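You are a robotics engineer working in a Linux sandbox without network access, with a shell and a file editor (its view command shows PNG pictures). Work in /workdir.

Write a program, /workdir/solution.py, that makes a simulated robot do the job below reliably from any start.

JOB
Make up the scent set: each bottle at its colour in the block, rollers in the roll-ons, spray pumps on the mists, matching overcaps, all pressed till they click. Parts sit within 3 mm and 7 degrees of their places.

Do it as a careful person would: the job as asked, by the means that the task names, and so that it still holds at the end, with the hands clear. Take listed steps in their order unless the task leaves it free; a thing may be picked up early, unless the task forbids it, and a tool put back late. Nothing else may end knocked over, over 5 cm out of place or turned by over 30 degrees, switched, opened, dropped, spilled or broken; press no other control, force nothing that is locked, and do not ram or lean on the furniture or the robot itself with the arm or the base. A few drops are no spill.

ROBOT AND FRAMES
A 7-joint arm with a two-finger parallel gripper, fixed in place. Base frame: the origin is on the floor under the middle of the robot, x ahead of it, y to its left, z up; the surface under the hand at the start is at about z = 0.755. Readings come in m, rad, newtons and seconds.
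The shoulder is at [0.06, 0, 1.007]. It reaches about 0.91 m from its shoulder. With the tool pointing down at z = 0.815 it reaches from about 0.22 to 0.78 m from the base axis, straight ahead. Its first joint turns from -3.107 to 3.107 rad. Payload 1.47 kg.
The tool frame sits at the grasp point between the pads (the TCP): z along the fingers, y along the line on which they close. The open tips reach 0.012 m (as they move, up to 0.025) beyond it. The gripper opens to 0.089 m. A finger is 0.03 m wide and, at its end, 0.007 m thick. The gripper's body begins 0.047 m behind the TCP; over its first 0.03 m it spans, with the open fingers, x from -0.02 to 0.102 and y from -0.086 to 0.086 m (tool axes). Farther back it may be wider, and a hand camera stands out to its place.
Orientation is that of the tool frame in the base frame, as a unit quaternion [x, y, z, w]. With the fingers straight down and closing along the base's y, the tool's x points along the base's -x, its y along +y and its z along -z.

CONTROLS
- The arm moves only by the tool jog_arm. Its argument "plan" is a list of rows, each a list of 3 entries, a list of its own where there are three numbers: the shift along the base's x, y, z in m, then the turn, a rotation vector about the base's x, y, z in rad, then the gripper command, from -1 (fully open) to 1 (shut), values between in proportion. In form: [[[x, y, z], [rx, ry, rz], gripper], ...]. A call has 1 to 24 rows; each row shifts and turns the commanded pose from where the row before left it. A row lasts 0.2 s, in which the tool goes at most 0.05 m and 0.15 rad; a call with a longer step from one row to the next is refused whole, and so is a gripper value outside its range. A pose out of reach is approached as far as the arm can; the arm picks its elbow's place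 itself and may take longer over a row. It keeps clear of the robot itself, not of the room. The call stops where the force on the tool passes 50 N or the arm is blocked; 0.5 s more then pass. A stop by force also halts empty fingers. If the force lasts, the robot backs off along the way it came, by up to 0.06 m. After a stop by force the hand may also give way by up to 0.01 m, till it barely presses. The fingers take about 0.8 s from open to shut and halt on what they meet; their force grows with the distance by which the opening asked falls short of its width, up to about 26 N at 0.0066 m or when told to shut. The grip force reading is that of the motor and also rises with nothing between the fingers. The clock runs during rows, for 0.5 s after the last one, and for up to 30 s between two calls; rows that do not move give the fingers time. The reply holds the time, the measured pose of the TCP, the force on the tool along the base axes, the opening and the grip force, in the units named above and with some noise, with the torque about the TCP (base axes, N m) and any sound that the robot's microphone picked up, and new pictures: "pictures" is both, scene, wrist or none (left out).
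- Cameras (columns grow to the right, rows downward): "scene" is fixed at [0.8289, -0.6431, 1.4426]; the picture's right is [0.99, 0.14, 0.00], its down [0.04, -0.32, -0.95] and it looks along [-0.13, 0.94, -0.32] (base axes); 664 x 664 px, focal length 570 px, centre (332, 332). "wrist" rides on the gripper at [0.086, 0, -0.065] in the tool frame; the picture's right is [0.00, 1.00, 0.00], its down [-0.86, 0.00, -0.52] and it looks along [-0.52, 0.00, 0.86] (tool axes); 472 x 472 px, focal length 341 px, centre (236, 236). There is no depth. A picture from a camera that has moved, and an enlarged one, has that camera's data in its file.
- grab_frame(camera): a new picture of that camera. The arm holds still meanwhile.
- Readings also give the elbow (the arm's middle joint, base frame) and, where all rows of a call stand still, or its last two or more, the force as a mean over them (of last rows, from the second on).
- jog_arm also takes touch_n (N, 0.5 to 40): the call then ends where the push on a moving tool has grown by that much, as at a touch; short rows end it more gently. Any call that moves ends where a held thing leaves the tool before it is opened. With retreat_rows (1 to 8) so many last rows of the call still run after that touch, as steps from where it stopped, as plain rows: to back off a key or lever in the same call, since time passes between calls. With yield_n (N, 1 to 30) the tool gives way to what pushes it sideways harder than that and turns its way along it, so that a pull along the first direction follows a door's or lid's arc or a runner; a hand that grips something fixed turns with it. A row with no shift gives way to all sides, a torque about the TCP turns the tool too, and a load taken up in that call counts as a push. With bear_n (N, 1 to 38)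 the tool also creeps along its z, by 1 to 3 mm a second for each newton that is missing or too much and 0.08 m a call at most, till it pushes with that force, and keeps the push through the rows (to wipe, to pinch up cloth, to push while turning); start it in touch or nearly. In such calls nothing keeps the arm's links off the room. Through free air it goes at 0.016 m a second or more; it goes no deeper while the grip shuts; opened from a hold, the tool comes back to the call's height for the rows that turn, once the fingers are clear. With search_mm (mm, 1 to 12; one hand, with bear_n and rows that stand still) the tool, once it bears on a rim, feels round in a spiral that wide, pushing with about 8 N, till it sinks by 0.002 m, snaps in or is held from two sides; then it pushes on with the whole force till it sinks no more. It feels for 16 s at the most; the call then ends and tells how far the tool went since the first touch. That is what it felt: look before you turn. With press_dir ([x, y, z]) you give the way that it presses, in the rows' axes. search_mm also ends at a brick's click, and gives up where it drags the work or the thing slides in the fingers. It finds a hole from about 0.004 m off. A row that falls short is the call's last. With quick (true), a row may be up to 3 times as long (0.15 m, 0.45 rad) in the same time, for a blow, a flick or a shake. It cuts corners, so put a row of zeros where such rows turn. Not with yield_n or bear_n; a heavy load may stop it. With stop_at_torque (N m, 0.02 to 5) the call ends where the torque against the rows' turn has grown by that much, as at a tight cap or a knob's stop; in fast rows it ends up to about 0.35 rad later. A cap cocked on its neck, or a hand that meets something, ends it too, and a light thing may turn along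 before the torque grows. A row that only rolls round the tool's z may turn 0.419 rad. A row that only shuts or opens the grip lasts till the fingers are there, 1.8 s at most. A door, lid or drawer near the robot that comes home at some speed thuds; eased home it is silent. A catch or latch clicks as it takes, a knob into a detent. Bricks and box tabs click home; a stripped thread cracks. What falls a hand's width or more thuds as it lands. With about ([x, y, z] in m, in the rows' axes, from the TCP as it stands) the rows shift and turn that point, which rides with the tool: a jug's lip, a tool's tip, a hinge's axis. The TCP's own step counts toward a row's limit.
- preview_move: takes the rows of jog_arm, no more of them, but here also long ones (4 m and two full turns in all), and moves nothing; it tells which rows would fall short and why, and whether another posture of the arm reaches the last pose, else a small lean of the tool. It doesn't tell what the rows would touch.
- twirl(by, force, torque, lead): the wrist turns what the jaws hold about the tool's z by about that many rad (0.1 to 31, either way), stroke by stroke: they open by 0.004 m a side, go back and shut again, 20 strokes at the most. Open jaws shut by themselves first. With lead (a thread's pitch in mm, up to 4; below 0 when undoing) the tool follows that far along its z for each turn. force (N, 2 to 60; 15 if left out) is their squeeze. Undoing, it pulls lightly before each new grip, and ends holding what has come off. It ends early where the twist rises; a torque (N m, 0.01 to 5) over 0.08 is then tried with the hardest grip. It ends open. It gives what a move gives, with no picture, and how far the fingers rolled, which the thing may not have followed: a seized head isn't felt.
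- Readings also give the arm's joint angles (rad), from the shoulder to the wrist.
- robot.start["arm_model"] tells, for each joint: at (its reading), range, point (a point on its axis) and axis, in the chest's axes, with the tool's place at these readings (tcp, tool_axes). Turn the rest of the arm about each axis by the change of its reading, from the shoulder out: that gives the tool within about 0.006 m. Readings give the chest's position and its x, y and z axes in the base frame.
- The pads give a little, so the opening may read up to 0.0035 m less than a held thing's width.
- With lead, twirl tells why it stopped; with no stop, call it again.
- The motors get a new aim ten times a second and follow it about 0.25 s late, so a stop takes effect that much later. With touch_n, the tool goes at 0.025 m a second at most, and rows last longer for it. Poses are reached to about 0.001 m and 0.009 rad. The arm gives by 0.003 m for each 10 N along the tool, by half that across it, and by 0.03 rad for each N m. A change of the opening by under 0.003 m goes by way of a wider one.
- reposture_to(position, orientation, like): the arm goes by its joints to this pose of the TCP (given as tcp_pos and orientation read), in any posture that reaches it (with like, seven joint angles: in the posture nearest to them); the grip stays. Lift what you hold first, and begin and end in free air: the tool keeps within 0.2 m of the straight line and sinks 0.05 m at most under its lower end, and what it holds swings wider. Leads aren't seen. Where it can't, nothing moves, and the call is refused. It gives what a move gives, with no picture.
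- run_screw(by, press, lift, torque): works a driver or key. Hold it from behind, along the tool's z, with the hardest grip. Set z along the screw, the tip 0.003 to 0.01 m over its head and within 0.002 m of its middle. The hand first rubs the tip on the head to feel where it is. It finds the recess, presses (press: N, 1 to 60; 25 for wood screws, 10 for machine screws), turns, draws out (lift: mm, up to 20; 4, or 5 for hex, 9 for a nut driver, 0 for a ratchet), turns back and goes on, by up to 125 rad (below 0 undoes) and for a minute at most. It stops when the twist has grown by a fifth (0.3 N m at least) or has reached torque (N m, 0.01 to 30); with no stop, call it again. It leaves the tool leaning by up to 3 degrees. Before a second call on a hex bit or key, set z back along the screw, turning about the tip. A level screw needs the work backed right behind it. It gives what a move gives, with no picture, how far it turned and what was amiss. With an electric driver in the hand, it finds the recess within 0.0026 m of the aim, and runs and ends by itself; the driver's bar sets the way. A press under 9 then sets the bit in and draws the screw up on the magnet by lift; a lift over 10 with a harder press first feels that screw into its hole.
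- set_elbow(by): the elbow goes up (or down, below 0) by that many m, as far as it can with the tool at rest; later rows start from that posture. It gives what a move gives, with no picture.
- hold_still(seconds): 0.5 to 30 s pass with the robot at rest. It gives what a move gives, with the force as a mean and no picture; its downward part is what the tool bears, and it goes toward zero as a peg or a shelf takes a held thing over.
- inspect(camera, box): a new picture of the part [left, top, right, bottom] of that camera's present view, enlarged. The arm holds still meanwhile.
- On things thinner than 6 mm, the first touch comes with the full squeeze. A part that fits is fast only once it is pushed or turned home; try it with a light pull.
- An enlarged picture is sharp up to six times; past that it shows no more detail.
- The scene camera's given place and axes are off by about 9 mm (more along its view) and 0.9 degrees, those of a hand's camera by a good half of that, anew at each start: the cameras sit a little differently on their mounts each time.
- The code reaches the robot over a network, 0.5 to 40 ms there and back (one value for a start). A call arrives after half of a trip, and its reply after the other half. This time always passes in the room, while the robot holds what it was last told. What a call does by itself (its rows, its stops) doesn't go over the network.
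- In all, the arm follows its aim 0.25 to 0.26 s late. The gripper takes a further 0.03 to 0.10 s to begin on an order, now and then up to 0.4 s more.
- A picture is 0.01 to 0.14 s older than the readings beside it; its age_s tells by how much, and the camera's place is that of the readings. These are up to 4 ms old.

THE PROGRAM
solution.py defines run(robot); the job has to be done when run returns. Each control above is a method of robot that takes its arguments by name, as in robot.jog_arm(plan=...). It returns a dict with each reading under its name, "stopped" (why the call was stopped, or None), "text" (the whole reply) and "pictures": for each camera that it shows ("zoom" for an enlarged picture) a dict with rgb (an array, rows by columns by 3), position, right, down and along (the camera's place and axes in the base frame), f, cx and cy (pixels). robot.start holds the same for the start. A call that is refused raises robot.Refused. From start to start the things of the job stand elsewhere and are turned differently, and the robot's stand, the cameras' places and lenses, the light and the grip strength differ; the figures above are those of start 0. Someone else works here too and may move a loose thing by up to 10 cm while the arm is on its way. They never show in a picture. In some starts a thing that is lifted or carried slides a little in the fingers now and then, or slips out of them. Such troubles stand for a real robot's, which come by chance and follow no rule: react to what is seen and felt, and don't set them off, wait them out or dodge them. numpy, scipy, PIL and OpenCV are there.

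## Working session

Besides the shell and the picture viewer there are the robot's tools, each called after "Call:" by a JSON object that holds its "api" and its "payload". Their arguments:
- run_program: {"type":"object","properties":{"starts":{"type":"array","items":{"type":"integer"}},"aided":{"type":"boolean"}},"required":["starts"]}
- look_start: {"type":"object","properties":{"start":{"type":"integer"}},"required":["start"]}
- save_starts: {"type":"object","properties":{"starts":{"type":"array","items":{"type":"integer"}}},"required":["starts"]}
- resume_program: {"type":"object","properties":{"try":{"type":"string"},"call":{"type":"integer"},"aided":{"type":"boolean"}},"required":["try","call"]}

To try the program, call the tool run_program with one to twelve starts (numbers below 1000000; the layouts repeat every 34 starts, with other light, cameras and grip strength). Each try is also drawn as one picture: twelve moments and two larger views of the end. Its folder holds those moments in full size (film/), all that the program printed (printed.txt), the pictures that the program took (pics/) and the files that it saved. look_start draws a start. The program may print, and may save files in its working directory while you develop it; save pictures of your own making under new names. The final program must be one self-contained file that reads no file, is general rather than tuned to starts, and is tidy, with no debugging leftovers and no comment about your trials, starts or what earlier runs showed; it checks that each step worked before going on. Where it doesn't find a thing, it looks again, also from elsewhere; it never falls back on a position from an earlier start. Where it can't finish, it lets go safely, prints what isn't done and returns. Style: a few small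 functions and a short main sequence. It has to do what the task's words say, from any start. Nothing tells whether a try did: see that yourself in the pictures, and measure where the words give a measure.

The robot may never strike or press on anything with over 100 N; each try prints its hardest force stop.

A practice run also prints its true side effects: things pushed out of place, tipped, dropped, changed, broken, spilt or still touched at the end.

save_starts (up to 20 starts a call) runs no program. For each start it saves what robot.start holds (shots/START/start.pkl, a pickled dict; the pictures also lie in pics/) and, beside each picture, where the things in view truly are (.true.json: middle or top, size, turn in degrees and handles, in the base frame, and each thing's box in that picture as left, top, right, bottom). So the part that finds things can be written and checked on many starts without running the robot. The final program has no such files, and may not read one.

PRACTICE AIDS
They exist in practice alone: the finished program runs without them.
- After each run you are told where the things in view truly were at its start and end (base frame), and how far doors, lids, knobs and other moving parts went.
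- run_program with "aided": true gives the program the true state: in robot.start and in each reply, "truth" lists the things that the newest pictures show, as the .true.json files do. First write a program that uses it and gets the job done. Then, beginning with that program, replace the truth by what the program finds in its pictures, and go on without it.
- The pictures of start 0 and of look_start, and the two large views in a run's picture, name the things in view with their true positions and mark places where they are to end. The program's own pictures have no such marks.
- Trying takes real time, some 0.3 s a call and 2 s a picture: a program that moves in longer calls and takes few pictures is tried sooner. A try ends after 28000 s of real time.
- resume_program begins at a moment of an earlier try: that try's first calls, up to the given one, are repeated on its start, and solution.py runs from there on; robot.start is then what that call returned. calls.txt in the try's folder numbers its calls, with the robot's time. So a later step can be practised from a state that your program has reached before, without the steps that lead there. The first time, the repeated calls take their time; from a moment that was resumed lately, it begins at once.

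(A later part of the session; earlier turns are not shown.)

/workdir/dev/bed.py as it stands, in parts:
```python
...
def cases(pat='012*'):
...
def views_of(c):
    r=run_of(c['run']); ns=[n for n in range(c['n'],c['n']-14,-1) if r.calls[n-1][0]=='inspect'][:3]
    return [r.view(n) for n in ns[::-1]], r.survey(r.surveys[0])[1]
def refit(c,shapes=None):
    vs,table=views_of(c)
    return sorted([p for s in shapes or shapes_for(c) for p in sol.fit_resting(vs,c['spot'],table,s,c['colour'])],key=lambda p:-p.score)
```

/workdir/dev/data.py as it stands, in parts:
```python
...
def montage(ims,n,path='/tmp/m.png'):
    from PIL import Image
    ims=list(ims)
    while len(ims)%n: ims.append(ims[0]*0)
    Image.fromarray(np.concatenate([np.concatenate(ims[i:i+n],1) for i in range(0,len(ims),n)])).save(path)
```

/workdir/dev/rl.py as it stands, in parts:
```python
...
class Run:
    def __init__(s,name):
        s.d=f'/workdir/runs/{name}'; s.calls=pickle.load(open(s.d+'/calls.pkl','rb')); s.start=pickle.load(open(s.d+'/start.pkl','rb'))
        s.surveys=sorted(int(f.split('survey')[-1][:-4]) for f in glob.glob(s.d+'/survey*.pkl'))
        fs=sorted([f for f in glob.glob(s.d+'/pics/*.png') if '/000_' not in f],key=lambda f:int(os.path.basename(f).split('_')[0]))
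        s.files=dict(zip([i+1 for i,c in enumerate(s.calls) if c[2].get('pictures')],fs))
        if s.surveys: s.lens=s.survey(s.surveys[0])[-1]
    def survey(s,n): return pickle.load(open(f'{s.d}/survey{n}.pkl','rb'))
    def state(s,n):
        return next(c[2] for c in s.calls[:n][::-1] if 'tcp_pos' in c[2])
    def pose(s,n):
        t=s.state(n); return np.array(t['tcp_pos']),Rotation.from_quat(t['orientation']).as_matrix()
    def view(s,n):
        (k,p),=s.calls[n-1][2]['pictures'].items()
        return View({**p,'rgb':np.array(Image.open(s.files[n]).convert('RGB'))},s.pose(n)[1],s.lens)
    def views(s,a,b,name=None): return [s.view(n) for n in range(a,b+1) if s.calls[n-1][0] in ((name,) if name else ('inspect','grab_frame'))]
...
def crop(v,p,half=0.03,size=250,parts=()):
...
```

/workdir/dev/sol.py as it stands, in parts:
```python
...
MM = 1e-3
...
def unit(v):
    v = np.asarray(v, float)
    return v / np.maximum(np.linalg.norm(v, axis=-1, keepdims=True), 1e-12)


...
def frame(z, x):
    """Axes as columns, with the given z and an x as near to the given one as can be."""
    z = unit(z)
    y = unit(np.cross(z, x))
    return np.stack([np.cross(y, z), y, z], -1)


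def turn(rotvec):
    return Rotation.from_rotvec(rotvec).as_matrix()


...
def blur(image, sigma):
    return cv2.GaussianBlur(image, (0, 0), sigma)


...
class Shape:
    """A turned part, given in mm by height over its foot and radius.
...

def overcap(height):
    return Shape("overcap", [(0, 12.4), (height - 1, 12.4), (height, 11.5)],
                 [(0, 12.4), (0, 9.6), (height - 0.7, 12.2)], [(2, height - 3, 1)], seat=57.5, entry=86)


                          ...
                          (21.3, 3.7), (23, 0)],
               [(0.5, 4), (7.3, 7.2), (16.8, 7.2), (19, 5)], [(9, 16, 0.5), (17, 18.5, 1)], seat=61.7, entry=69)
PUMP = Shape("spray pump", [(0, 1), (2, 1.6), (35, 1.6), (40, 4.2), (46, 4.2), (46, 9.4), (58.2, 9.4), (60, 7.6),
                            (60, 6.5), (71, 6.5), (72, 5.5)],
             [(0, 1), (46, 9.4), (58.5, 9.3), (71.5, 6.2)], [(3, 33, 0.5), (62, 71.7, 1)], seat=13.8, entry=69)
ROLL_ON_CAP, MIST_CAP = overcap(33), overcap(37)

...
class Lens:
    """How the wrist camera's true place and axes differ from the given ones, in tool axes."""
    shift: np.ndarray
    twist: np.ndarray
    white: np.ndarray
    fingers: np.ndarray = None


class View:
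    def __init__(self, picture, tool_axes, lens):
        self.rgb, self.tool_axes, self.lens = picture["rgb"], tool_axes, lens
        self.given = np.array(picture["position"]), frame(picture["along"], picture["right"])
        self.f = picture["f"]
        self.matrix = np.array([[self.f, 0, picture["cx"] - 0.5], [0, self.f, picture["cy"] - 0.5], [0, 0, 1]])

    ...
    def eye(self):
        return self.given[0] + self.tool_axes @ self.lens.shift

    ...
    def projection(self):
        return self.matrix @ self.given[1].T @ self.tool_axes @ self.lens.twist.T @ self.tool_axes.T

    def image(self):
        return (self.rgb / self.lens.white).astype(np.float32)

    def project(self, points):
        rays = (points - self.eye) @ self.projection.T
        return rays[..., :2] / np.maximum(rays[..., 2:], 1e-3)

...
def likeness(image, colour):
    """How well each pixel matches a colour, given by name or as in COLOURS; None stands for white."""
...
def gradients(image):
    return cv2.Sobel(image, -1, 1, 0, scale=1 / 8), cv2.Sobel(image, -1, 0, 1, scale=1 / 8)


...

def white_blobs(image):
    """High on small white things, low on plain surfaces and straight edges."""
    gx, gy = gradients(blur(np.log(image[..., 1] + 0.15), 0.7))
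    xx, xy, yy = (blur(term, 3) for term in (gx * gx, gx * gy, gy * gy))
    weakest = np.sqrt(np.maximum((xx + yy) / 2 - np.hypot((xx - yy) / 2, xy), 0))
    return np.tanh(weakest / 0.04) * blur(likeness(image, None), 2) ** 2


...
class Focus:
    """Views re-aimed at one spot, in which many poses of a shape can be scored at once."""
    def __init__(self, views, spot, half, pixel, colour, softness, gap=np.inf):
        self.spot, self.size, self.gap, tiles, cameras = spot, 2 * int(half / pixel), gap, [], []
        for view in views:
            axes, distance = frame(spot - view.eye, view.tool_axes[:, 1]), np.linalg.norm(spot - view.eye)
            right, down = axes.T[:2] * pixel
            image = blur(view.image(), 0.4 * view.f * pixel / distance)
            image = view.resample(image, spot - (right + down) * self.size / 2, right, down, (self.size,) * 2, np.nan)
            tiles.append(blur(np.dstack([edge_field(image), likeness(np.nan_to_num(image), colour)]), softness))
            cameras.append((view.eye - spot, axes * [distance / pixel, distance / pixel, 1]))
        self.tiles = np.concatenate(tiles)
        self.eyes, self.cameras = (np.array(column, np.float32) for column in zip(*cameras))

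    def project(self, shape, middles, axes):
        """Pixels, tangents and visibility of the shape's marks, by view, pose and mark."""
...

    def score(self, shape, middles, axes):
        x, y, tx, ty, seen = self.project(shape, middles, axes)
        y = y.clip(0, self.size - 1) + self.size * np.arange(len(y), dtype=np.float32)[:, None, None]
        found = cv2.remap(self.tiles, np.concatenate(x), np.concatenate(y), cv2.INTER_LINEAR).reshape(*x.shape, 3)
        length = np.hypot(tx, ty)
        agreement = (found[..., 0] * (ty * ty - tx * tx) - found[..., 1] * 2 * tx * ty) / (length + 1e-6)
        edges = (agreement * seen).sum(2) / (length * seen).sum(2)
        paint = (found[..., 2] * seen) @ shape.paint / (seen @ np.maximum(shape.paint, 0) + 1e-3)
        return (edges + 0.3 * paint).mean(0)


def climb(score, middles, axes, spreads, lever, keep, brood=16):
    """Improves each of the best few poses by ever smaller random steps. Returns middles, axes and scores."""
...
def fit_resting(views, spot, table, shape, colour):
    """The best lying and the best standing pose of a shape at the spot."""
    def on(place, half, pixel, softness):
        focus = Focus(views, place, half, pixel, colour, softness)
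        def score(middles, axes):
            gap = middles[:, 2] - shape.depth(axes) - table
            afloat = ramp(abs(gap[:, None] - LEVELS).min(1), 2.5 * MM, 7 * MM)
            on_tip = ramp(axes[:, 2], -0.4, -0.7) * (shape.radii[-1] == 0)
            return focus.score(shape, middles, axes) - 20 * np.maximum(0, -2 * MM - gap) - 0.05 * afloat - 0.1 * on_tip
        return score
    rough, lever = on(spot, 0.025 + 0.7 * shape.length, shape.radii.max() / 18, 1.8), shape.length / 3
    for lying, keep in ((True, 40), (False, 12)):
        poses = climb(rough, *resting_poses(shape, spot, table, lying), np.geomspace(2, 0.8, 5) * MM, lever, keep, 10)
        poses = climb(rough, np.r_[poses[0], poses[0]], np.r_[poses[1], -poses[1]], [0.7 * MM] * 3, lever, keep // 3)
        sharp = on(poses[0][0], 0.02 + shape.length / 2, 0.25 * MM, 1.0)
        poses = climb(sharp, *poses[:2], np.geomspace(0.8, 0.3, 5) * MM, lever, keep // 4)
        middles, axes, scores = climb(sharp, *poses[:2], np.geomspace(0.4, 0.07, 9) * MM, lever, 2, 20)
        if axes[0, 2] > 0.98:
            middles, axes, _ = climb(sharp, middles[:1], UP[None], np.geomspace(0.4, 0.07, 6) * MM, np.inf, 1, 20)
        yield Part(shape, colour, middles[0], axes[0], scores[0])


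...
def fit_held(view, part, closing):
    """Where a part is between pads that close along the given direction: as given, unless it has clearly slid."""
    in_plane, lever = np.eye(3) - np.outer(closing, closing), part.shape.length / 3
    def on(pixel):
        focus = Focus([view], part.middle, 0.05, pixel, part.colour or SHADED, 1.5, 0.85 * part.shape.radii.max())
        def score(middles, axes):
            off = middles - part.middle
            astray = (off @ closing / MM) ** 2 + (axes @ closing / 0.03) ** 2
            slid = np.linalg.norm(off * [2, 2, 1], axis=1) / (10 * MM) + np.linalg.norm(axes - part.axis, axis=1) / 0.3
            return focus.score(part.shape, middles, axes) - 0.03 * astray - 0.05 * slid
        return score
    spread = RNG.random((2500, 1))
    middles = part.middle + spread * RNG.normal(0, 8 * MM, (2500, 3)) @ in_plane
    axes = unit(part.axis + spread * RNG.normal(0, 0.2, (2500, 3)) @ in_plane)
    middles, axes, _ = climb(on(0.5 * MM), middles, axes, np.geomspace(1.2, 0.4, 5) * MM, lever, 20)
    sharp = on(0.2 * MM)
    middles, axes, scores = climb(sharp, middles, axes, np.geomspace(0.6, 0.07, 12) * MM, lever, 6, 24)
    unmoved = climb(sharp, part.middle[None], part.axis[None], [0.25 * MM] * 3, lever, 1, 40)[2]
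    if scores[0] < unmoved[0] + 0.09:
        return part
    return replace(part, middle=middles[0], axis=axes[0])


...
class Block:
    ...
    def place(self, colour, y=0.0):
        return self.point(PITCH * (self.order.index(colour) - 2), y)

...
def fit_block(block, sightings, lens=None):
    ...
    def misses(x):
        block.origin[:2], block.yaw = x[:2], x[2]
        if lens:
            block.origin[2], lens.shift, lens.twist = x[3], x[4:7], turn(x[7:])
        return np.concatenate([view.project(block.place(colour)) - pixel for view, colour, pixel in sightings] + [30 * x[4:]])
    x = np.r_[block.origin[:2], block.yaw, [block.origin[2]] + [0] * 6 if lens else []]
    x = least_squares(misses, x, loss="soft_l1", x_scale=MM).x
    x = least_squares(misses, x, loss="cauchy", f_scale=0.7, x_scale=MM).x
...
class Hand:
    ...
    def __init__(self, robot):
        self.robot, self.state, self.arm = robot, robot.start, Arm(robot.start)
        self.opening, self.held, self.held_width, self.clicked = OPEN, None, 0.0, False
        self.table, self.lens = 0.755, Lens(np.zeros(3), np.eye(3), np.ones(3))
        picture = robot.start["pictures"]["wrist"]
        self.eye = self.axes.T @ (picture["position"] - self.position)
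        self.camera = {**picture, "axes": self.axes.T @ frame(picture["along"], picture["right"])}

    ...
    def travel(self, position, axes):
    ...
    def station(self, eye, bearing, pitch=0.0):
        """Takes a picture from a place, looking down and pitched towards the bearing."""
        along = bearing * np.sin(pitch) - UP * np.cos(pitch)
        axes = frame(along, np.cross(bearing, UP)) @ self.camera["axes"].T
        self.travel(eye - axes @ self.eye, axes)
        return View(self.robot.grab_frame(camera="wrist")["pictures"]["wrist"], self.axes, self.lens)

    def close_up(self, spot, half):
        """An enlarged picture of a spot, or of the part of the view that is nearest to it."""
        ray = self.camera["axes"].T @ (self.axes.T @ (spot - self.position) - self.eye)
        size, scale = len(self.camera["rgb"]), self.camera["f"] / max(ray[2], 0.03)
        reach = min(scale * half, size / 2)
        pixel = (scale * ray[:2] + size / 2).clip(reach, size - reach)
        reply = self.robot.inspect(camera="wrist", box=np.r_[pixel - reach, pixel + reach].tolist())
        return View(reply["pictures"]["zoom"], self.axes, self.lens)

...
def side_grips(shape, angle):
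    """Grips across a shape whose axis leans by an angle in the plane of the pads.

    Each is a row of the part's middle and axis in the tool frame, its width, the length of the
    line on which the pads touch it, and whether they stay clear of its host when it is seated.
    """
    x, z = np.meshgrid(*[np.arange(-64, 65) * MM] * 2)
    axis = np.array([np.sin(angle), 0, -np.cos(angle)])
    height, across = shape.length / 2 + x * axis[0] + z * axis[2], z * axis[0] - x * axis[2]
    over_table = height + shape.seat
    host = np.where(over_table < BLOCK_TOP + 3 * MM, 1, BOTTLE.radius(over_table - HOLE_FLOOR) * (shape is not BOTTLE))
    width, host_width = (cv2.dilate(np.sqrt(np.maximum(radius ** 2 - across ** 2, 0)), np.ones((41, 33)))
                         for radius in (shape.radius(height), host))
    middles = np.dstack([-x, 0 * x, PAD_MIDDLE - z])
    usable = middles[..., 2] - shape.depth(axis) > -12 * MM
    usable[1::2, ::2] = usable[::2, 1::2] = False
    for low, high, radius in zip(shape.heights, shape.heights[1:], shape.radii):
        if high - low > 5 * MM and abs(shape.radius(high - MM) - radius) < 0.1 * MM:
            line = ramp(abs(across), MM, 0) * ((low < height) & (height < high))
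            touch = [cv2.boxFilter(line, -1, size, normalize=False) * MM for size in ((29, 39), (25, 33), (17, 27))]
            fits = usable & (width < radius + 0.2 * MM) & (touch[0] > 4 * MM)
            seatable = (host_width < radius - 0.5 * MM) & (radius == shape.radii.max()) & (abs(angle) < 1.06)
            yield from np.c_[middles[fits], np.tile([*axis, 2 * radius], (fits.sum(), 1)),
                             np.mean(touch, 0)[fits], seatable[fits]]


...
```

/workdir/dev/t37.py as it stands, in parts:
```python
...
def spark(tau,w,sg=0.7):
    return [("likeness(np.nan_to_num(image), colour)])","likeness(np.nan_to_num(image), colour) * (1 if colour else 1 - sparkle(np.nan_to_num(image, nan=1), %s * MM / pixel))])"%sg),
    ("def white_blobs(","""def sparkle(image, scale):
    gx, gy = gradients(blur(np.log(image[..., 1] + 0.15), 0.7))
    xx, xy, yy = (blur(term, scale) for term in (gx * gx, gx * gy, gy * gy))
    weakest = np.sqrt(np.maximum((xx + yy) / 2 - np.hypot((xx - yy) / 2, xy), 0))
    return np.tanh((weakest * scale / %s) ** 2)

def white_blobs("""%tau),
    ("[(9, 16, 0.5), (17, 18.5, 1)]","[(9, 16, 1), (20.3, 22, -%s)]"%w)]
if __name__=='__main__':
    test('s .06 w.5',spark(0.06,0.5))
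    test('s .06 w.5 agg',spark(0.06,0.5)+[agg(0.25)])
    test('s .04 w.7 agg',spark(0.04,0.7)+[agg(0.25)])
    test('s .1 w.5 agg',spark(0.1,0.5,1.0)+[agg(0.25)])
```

```bash
cd /workdir/dev; cp sol.py sol_v1.py; python - <<'E'
s=open('sol.py').read()
def sub(a,b,n=1):
    global s
    assert s.count(a)==n,(s.count(a),a)
    s=s.replace(a,b)
# shapes
sub('''def overcap(height):
    return Shape("overcap", [(0, 12.4), (height - 1, 12.4), (height, 11.5)],
                 [(0, 12.4), (0, 9.6), (height - 0.7, 12.2)], [(2, height - 3, 1)], seat=57.5, entry=86)''',
'''def overcap(height, bore):
    return Shape("overcap", [(0, 12.4), (height - 1, 12.4), (height, 11.5)],
                 [(0, 12.4), (0, bore), (height - 0.7, 12.2)], [(2, height - 3, 1)], seat=57.5, entry=86)''')
sub("overcap(33), overcap(37)","overcap(33, 8.8), overcap(37, 10.6)")
sub("[(9, 16, 0.5), (17, 18.5, 1)], seat=61.7","[(9, 16, 1.25), (20.3, 22, -0.4)], seat=61.7")
sub("[(3, 33, 0.5), (62, 71.7, 1)], seat=13.8","[(3, 33, 0.7), (62, 71.7, 1.3)], seat=15")
sub("(seen @ np.maximum(shape.paint, 0) + 1e-3)","(seen @ np.sign(shape.paint).clip(0) + 1e-3)")
# lens
sub('''    """How the wrist camera's true place and axes differ from the given ones, in tool axes."""
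    shift: np.ndarray''','''    """The wrist camera's place in the tool frame, and how its true axes differ from the given ones."""
    eye: np.ndarray''')
sub('''    def __init__(self, picture, tool_axes, lens):
        self.rgb, self.tool_axes, self.lens = picture["rgb"], tool_axes, lens
        self.given = np.array(picture["position"]), frame(picture["along"], picture["right"])
        self.f = picture["f"]
''','''    def __init__(self, picture, tcp, tool_axes, lens):
        self.rgb, self.tcp, self.tool_axes, self.lens = picture["rgb"], tcp, tool_axes, lens
        self.f, self.axes = picture["f"], frame(picture["along"], picture["right"])
''')
sub("return self.given[0] + self.tool_axes @ self.lens.shift","return self.tcp + self.tool_axes @ self.lens.eye")
sub("self.given[1].T","self.axes.T")
sub('''            block.origin[2], lens.shift, lens.twist = x[3], x[4:7], turn(x[7:])
        return np.concatenate([view.project(block.place(colour)) - pixel for view, colour, pixel in sightings] + [30 * x[4:]])
    x = np.r_[block.origin[:2], block.yaw, [block.origin[2]] + [0] * 6 if lens else []]
''','''            block.origin[2], lens.eye, lens.twist = x[3], eye + x[4:7], turn(x[7:])
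        return np.concatenate([view.project(block.place(colour)) - pixel for view, colour, pixel in sightings] + [30 * x[4:]])
    x, eye = np.r_[block.origin[:2], block.yaw, [block.origin[2]] + [0] * 6 if lens else []], lens and lens.eye
''')
sub('''        self.table, self.lens = 0.755, Lens(np.zeros(3), np.eye(3), np.ones(3))
        picture = robot.start["pictures"]["wrist"]
        self.eye = self.axes.T @ (picture["position"] - self.position)
''','''        picture = robot.start["pictures"]["wrist"]
        self.table, self.lens = 0.755, Lens(self.axes.T @ (picture["position"] - self.position), np.eye(3), np.ones(3))
''')
sub("self.travel(eye - axes @ self.eye, axes)","self.travel(eye - axes @ self.lens.eye, axes)")
sub('["pictures"]["wrist"], self.axes, self.lens)','["pictures"]["wrist"], self.position, self.axes, self.lens)')
sub("(spot - self.position) - self.eye)","(spot - self.position) - self.lens.eye)")
sub('["zoom"], self.axes, self.lens)','["zoom"], self.position, self.axes, self.lens)')
# sparkle
sub('''def white_blobs(image):
    """High on small white things, low on plain surfaces and straight edges."""
    gx, gy = gradients(blur(np.log(image[..., 1] + 0.15), 0.7))
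    xx, xy, yy = (blur(term, 3) for term in (gx * gx, gx * gy, gy * gy))
    weakest = np.sqrt(np.maximum((xx + yy) / 2 - np.hypot((xx - yy) / 2, xy), 0))
    return np.tanh(weakest / 0.04) * blur(likeness(image, None), 2) ** 2
''','''def sparkle(image, scale):
    """High where the brightness changes in all directions, low on plain surfaces and straight edges."""
    gx, gy = gradients(blur(np.log(image[..., 1] + 0.15), 0.7))
    xx, xy, yy = (blur(term, scale) for term in (gx * gx, gx * gy, gy * gy))
    return scale * np.sqrt(np.maximum((xx + yy) / 2 - np.hypot((xx - yy) / 2, xy), 0))


def white_blobs(image):
    return np.tanh(sparkle(image, 3) / 0.12) * blur(likeness(image, None), 2) ** 2


def paint(image, colour, pixel):
    """How well each pixel matches a part's own colour. Bright steel does not pass for white."""
    steel = 0 if colour else np.tanh((sparkle(image, 0.7 * MM / pixel) / 0.06) ** 2)
    return likeness(image, colour) * (1 - steel)
''')
sub("likeness(np.nan_to_num(image), colour)])","paint(np.nan_to_num(image), colour, pixel)])")
sub('''        paint = (found[..., 2] * seen) @ shape.paint / (seen @ np.sign(shape.paint).clip(0) + 1e-3)
        return (edges + 0.3 * paint).mean(0)''','''        painted = (found[..., 2] * seen) @ shape.paint / (seen @ np.sign(shape.paint).clip(0) + 1e-3)
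        return np.sort(edges + 0.3 * painted, 0)[len(x) // 5 * 2:].mean(0)''')
sub('''    def score(self, shape, middles, axes):
''','''    def score(self, shape, middles, axes):
        """The match of edges and colour for each pose. Of many views, the worst may be blocked and do not count."""
''')
sub('''        middles, axes, scores = climb(sharp, *poses[:2], np.geomspace(0.4, 0.07, 9) * MM, lever, 2, 20)
''','''        either_way = poses[0][[0, 1, 0]], poses[1][[0, 1, 0]] * [[1], [1], [-1]]
        middles, axes, scores = climb(sharp, *either_way, np.geomspace(0.4, 0.07, 9) * MM, lever, 3, 20)
''')
sub('''    if scores[0] < unmoved[0] + 0.09:
        return part
''','''    way = np.linalg.norm(middles[0] - part.middle) + np.linalg.norm(axes[0] - part.axis) * part.shape.length / 2
    if scores[0] < unmoved[0] + 0.09 or way < 6 * MM:
        return part
''')
sub("(width < radius + 0.2 * MM) & (touch[0] > 4 * MM)","(width < radius + 0.2 * MM) & (touch[int(radius < 3 * MM)] > 4 * MM)")
open('sol.py','w').write(s)
s=open('rl.py').read()
sub("        if s.surveys: s.lens=s.survey(s.surveys[0])[-1]\n","""        if s.surveys:
            s.lens=s.survey(s.surveys[0])[-1]; s.old=hasattr(s.lens,'shift')
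            if s.old: s.lens.eye=s.lens.shift
""")
sub("},s.pose(n)[1],s.lens)","},np.array(p['position']) if s.old else s.pose(n)[0],s.pose(n)[1],s.lens)")
open('rl.py','w').write(s)
E
cat > t40.py <<'E'
from bed import *
from multiprocessing import Pool
C=[c for c in cases() if c['true'] and c['ok'] and (c['shape']=='overca' and (c['tilt']>45 or c['sc']<0.7) or c['colour'] is None and c['sc']<0.72 or c['shape']=='bottle' and c['sc']<0.68) or not c['true'] and c['sc']>0.505]
def job(c):
    P=refit(c); p=P[0]; vs,table=views_of(c)
    f=Focus(vs,p.middle,0.04,0.25*MM,p.colour,1.0); flip=climb(lambda m,a:f.score(p.shape,m,a),p.middle[None],-p.axis[None],np.geomspace(.6,.1,9)*MM,.012,1,30)[2][0]
    return c,p.shape.name,p.score,flip,p.middle,p.axis
if __name__=='__main__':
    with Pool(2) as P: R=P.map(job,C)
    for k in ('overca','roller','spray','bottle'):
        print(k,' '.join('%s/%d:%.2f>%.2f(%s%s)'%(c['run'][-2:],c['n'],c['sc'],s,'%.2f,%d/%d'%(s-fl,np.degrees(np.arccos(a[2])),c['tilt']) if k=='overca' else '','' if np.linalg.norm(m-c['tm'])<.003 else ' ERR') for c,n,s,fl,m,a in R if c['true'] and c['shape']==k))
    print('false',sorted([(round(float(s),2),n[:3]) for c,n,s,fl,m,a in R if not c['true']])[::-1][:8])
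    ims=[]
    for c,n,s,fl,m,a in R:
        if c['shape']=='overca' and 45<c['tilt']<135 and c['true']:
            v=max(views_of(c)[0],key=lambda v:abs(unit(v.eye-m)@a)); im=crop(v,m*1e3,0.028,150); cv2.putText(im,'open' if (v.eye-m)@a<0 else 'closed',(2,14),0,.5,(255,0,0)); ims.append(im)
    montage(ims,8)
E
export OMP_NUM_THREADS=1 OPENBLAS_NUM_THREADS=1; time python t40.py
```

```text
overca 34/128:0.68>0.68(0.16,0/0) 37/92:0.93>0.93(0.02,88/90) 38/92:0.89>0.90(0.01,89/90) 38/128:0.67>0.67(0.17,0/0) 38/868:0.91>0.91(0.01,89/90) 40/92:0.64>0.64(0.11,0/0) 40/104:0.93>0.92(0.01,89/90) 40/128:0.66>0.66(0.16,0/0) 40/576:0.72>0.74(0.01,179/180) 40/625:0.77>0.79(0.01,179/180) 40/674:0.76>0.78(0.02,179/180) 40/723:0.72>0.74(0.01,179/180) 40/817:0.76>0.78(0.02,179/180) 42/80:0.93>0.93(0.03,89/90) 42/116:0.61>0.61(0.10,0/0) 42/128:0.68>0.68(0.17,0/0) 42/512:0.92>0.94(0.03,88/90) 46/128:0.68>0.68(0.15,0/0) 48/116:0.88>0.88(0.01,91/90) 48/128:0.67>0.67(0.17,0/0) 48/590:0.90>0.91(0.01,90/89) 50/116:0.69>0.70(0.07,0/0) 50/128:0.65>0.65(0.15,0/0) 60/80:0.74>0.74(0.01,92/90) 60/152:0.68>0.67(0.09,0/0) 60/188:0.63>0.63(0.18,0/0) 61/116:0.69>0.69(0.09,0/0) 61/128:0.67>0.67(0.16,0/0)
roller 34/152:0.69>0.68() 34/527:0.60>0.58() 37/158:0.69>0.68() 38/458:0.64>0.63() 39/170:0.69>0.68() 42/146:0.69>0.68() 46/146:0.71>0.71() 48/176:0.68>0.69() 48/349:0.68>0.69() 50/533:0.68>0.67() 50/665:0.71>0.68() 50/687:0.66>0.64() 60/236:0.70>0.70() 60/254:0.65>0.65() 60/260:0.71>0.69()
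spray 35/194:0.66>0.61() 42/188:0.71>0.66() 60/230:0.68>0.61() 60/864:0.70>0.64() 60/902:0.68>0.62() 60/919:0.69>0.64() 60/934:0.66>0.61() 60/950:0.71>0.64() 60/960:0.67>0.62() 60/975:0.64>0.58()
bottle 34/110:0.67>0.67() 35/313:0.66>0.66() 37/233:0.66>0.65() 39/267:0.65>0.65() 60/170:0.62>0.62() 60/182:0.66>0.66() 60/562:0.65>0.64() 60/660:0.66>0.66() 61/134:0.67>0.67()
false [(0.55, 'rol'), (0.55, 'rol'), (0.54, 'rol'), (0.54, 'rol'), (0.53, 'rol'), (0.53, 'rol'), (0.52, 'spr'), (0.52, 'rol')]
real	1m37.971s
user	2m52.674s
sys	0m3.085s
```

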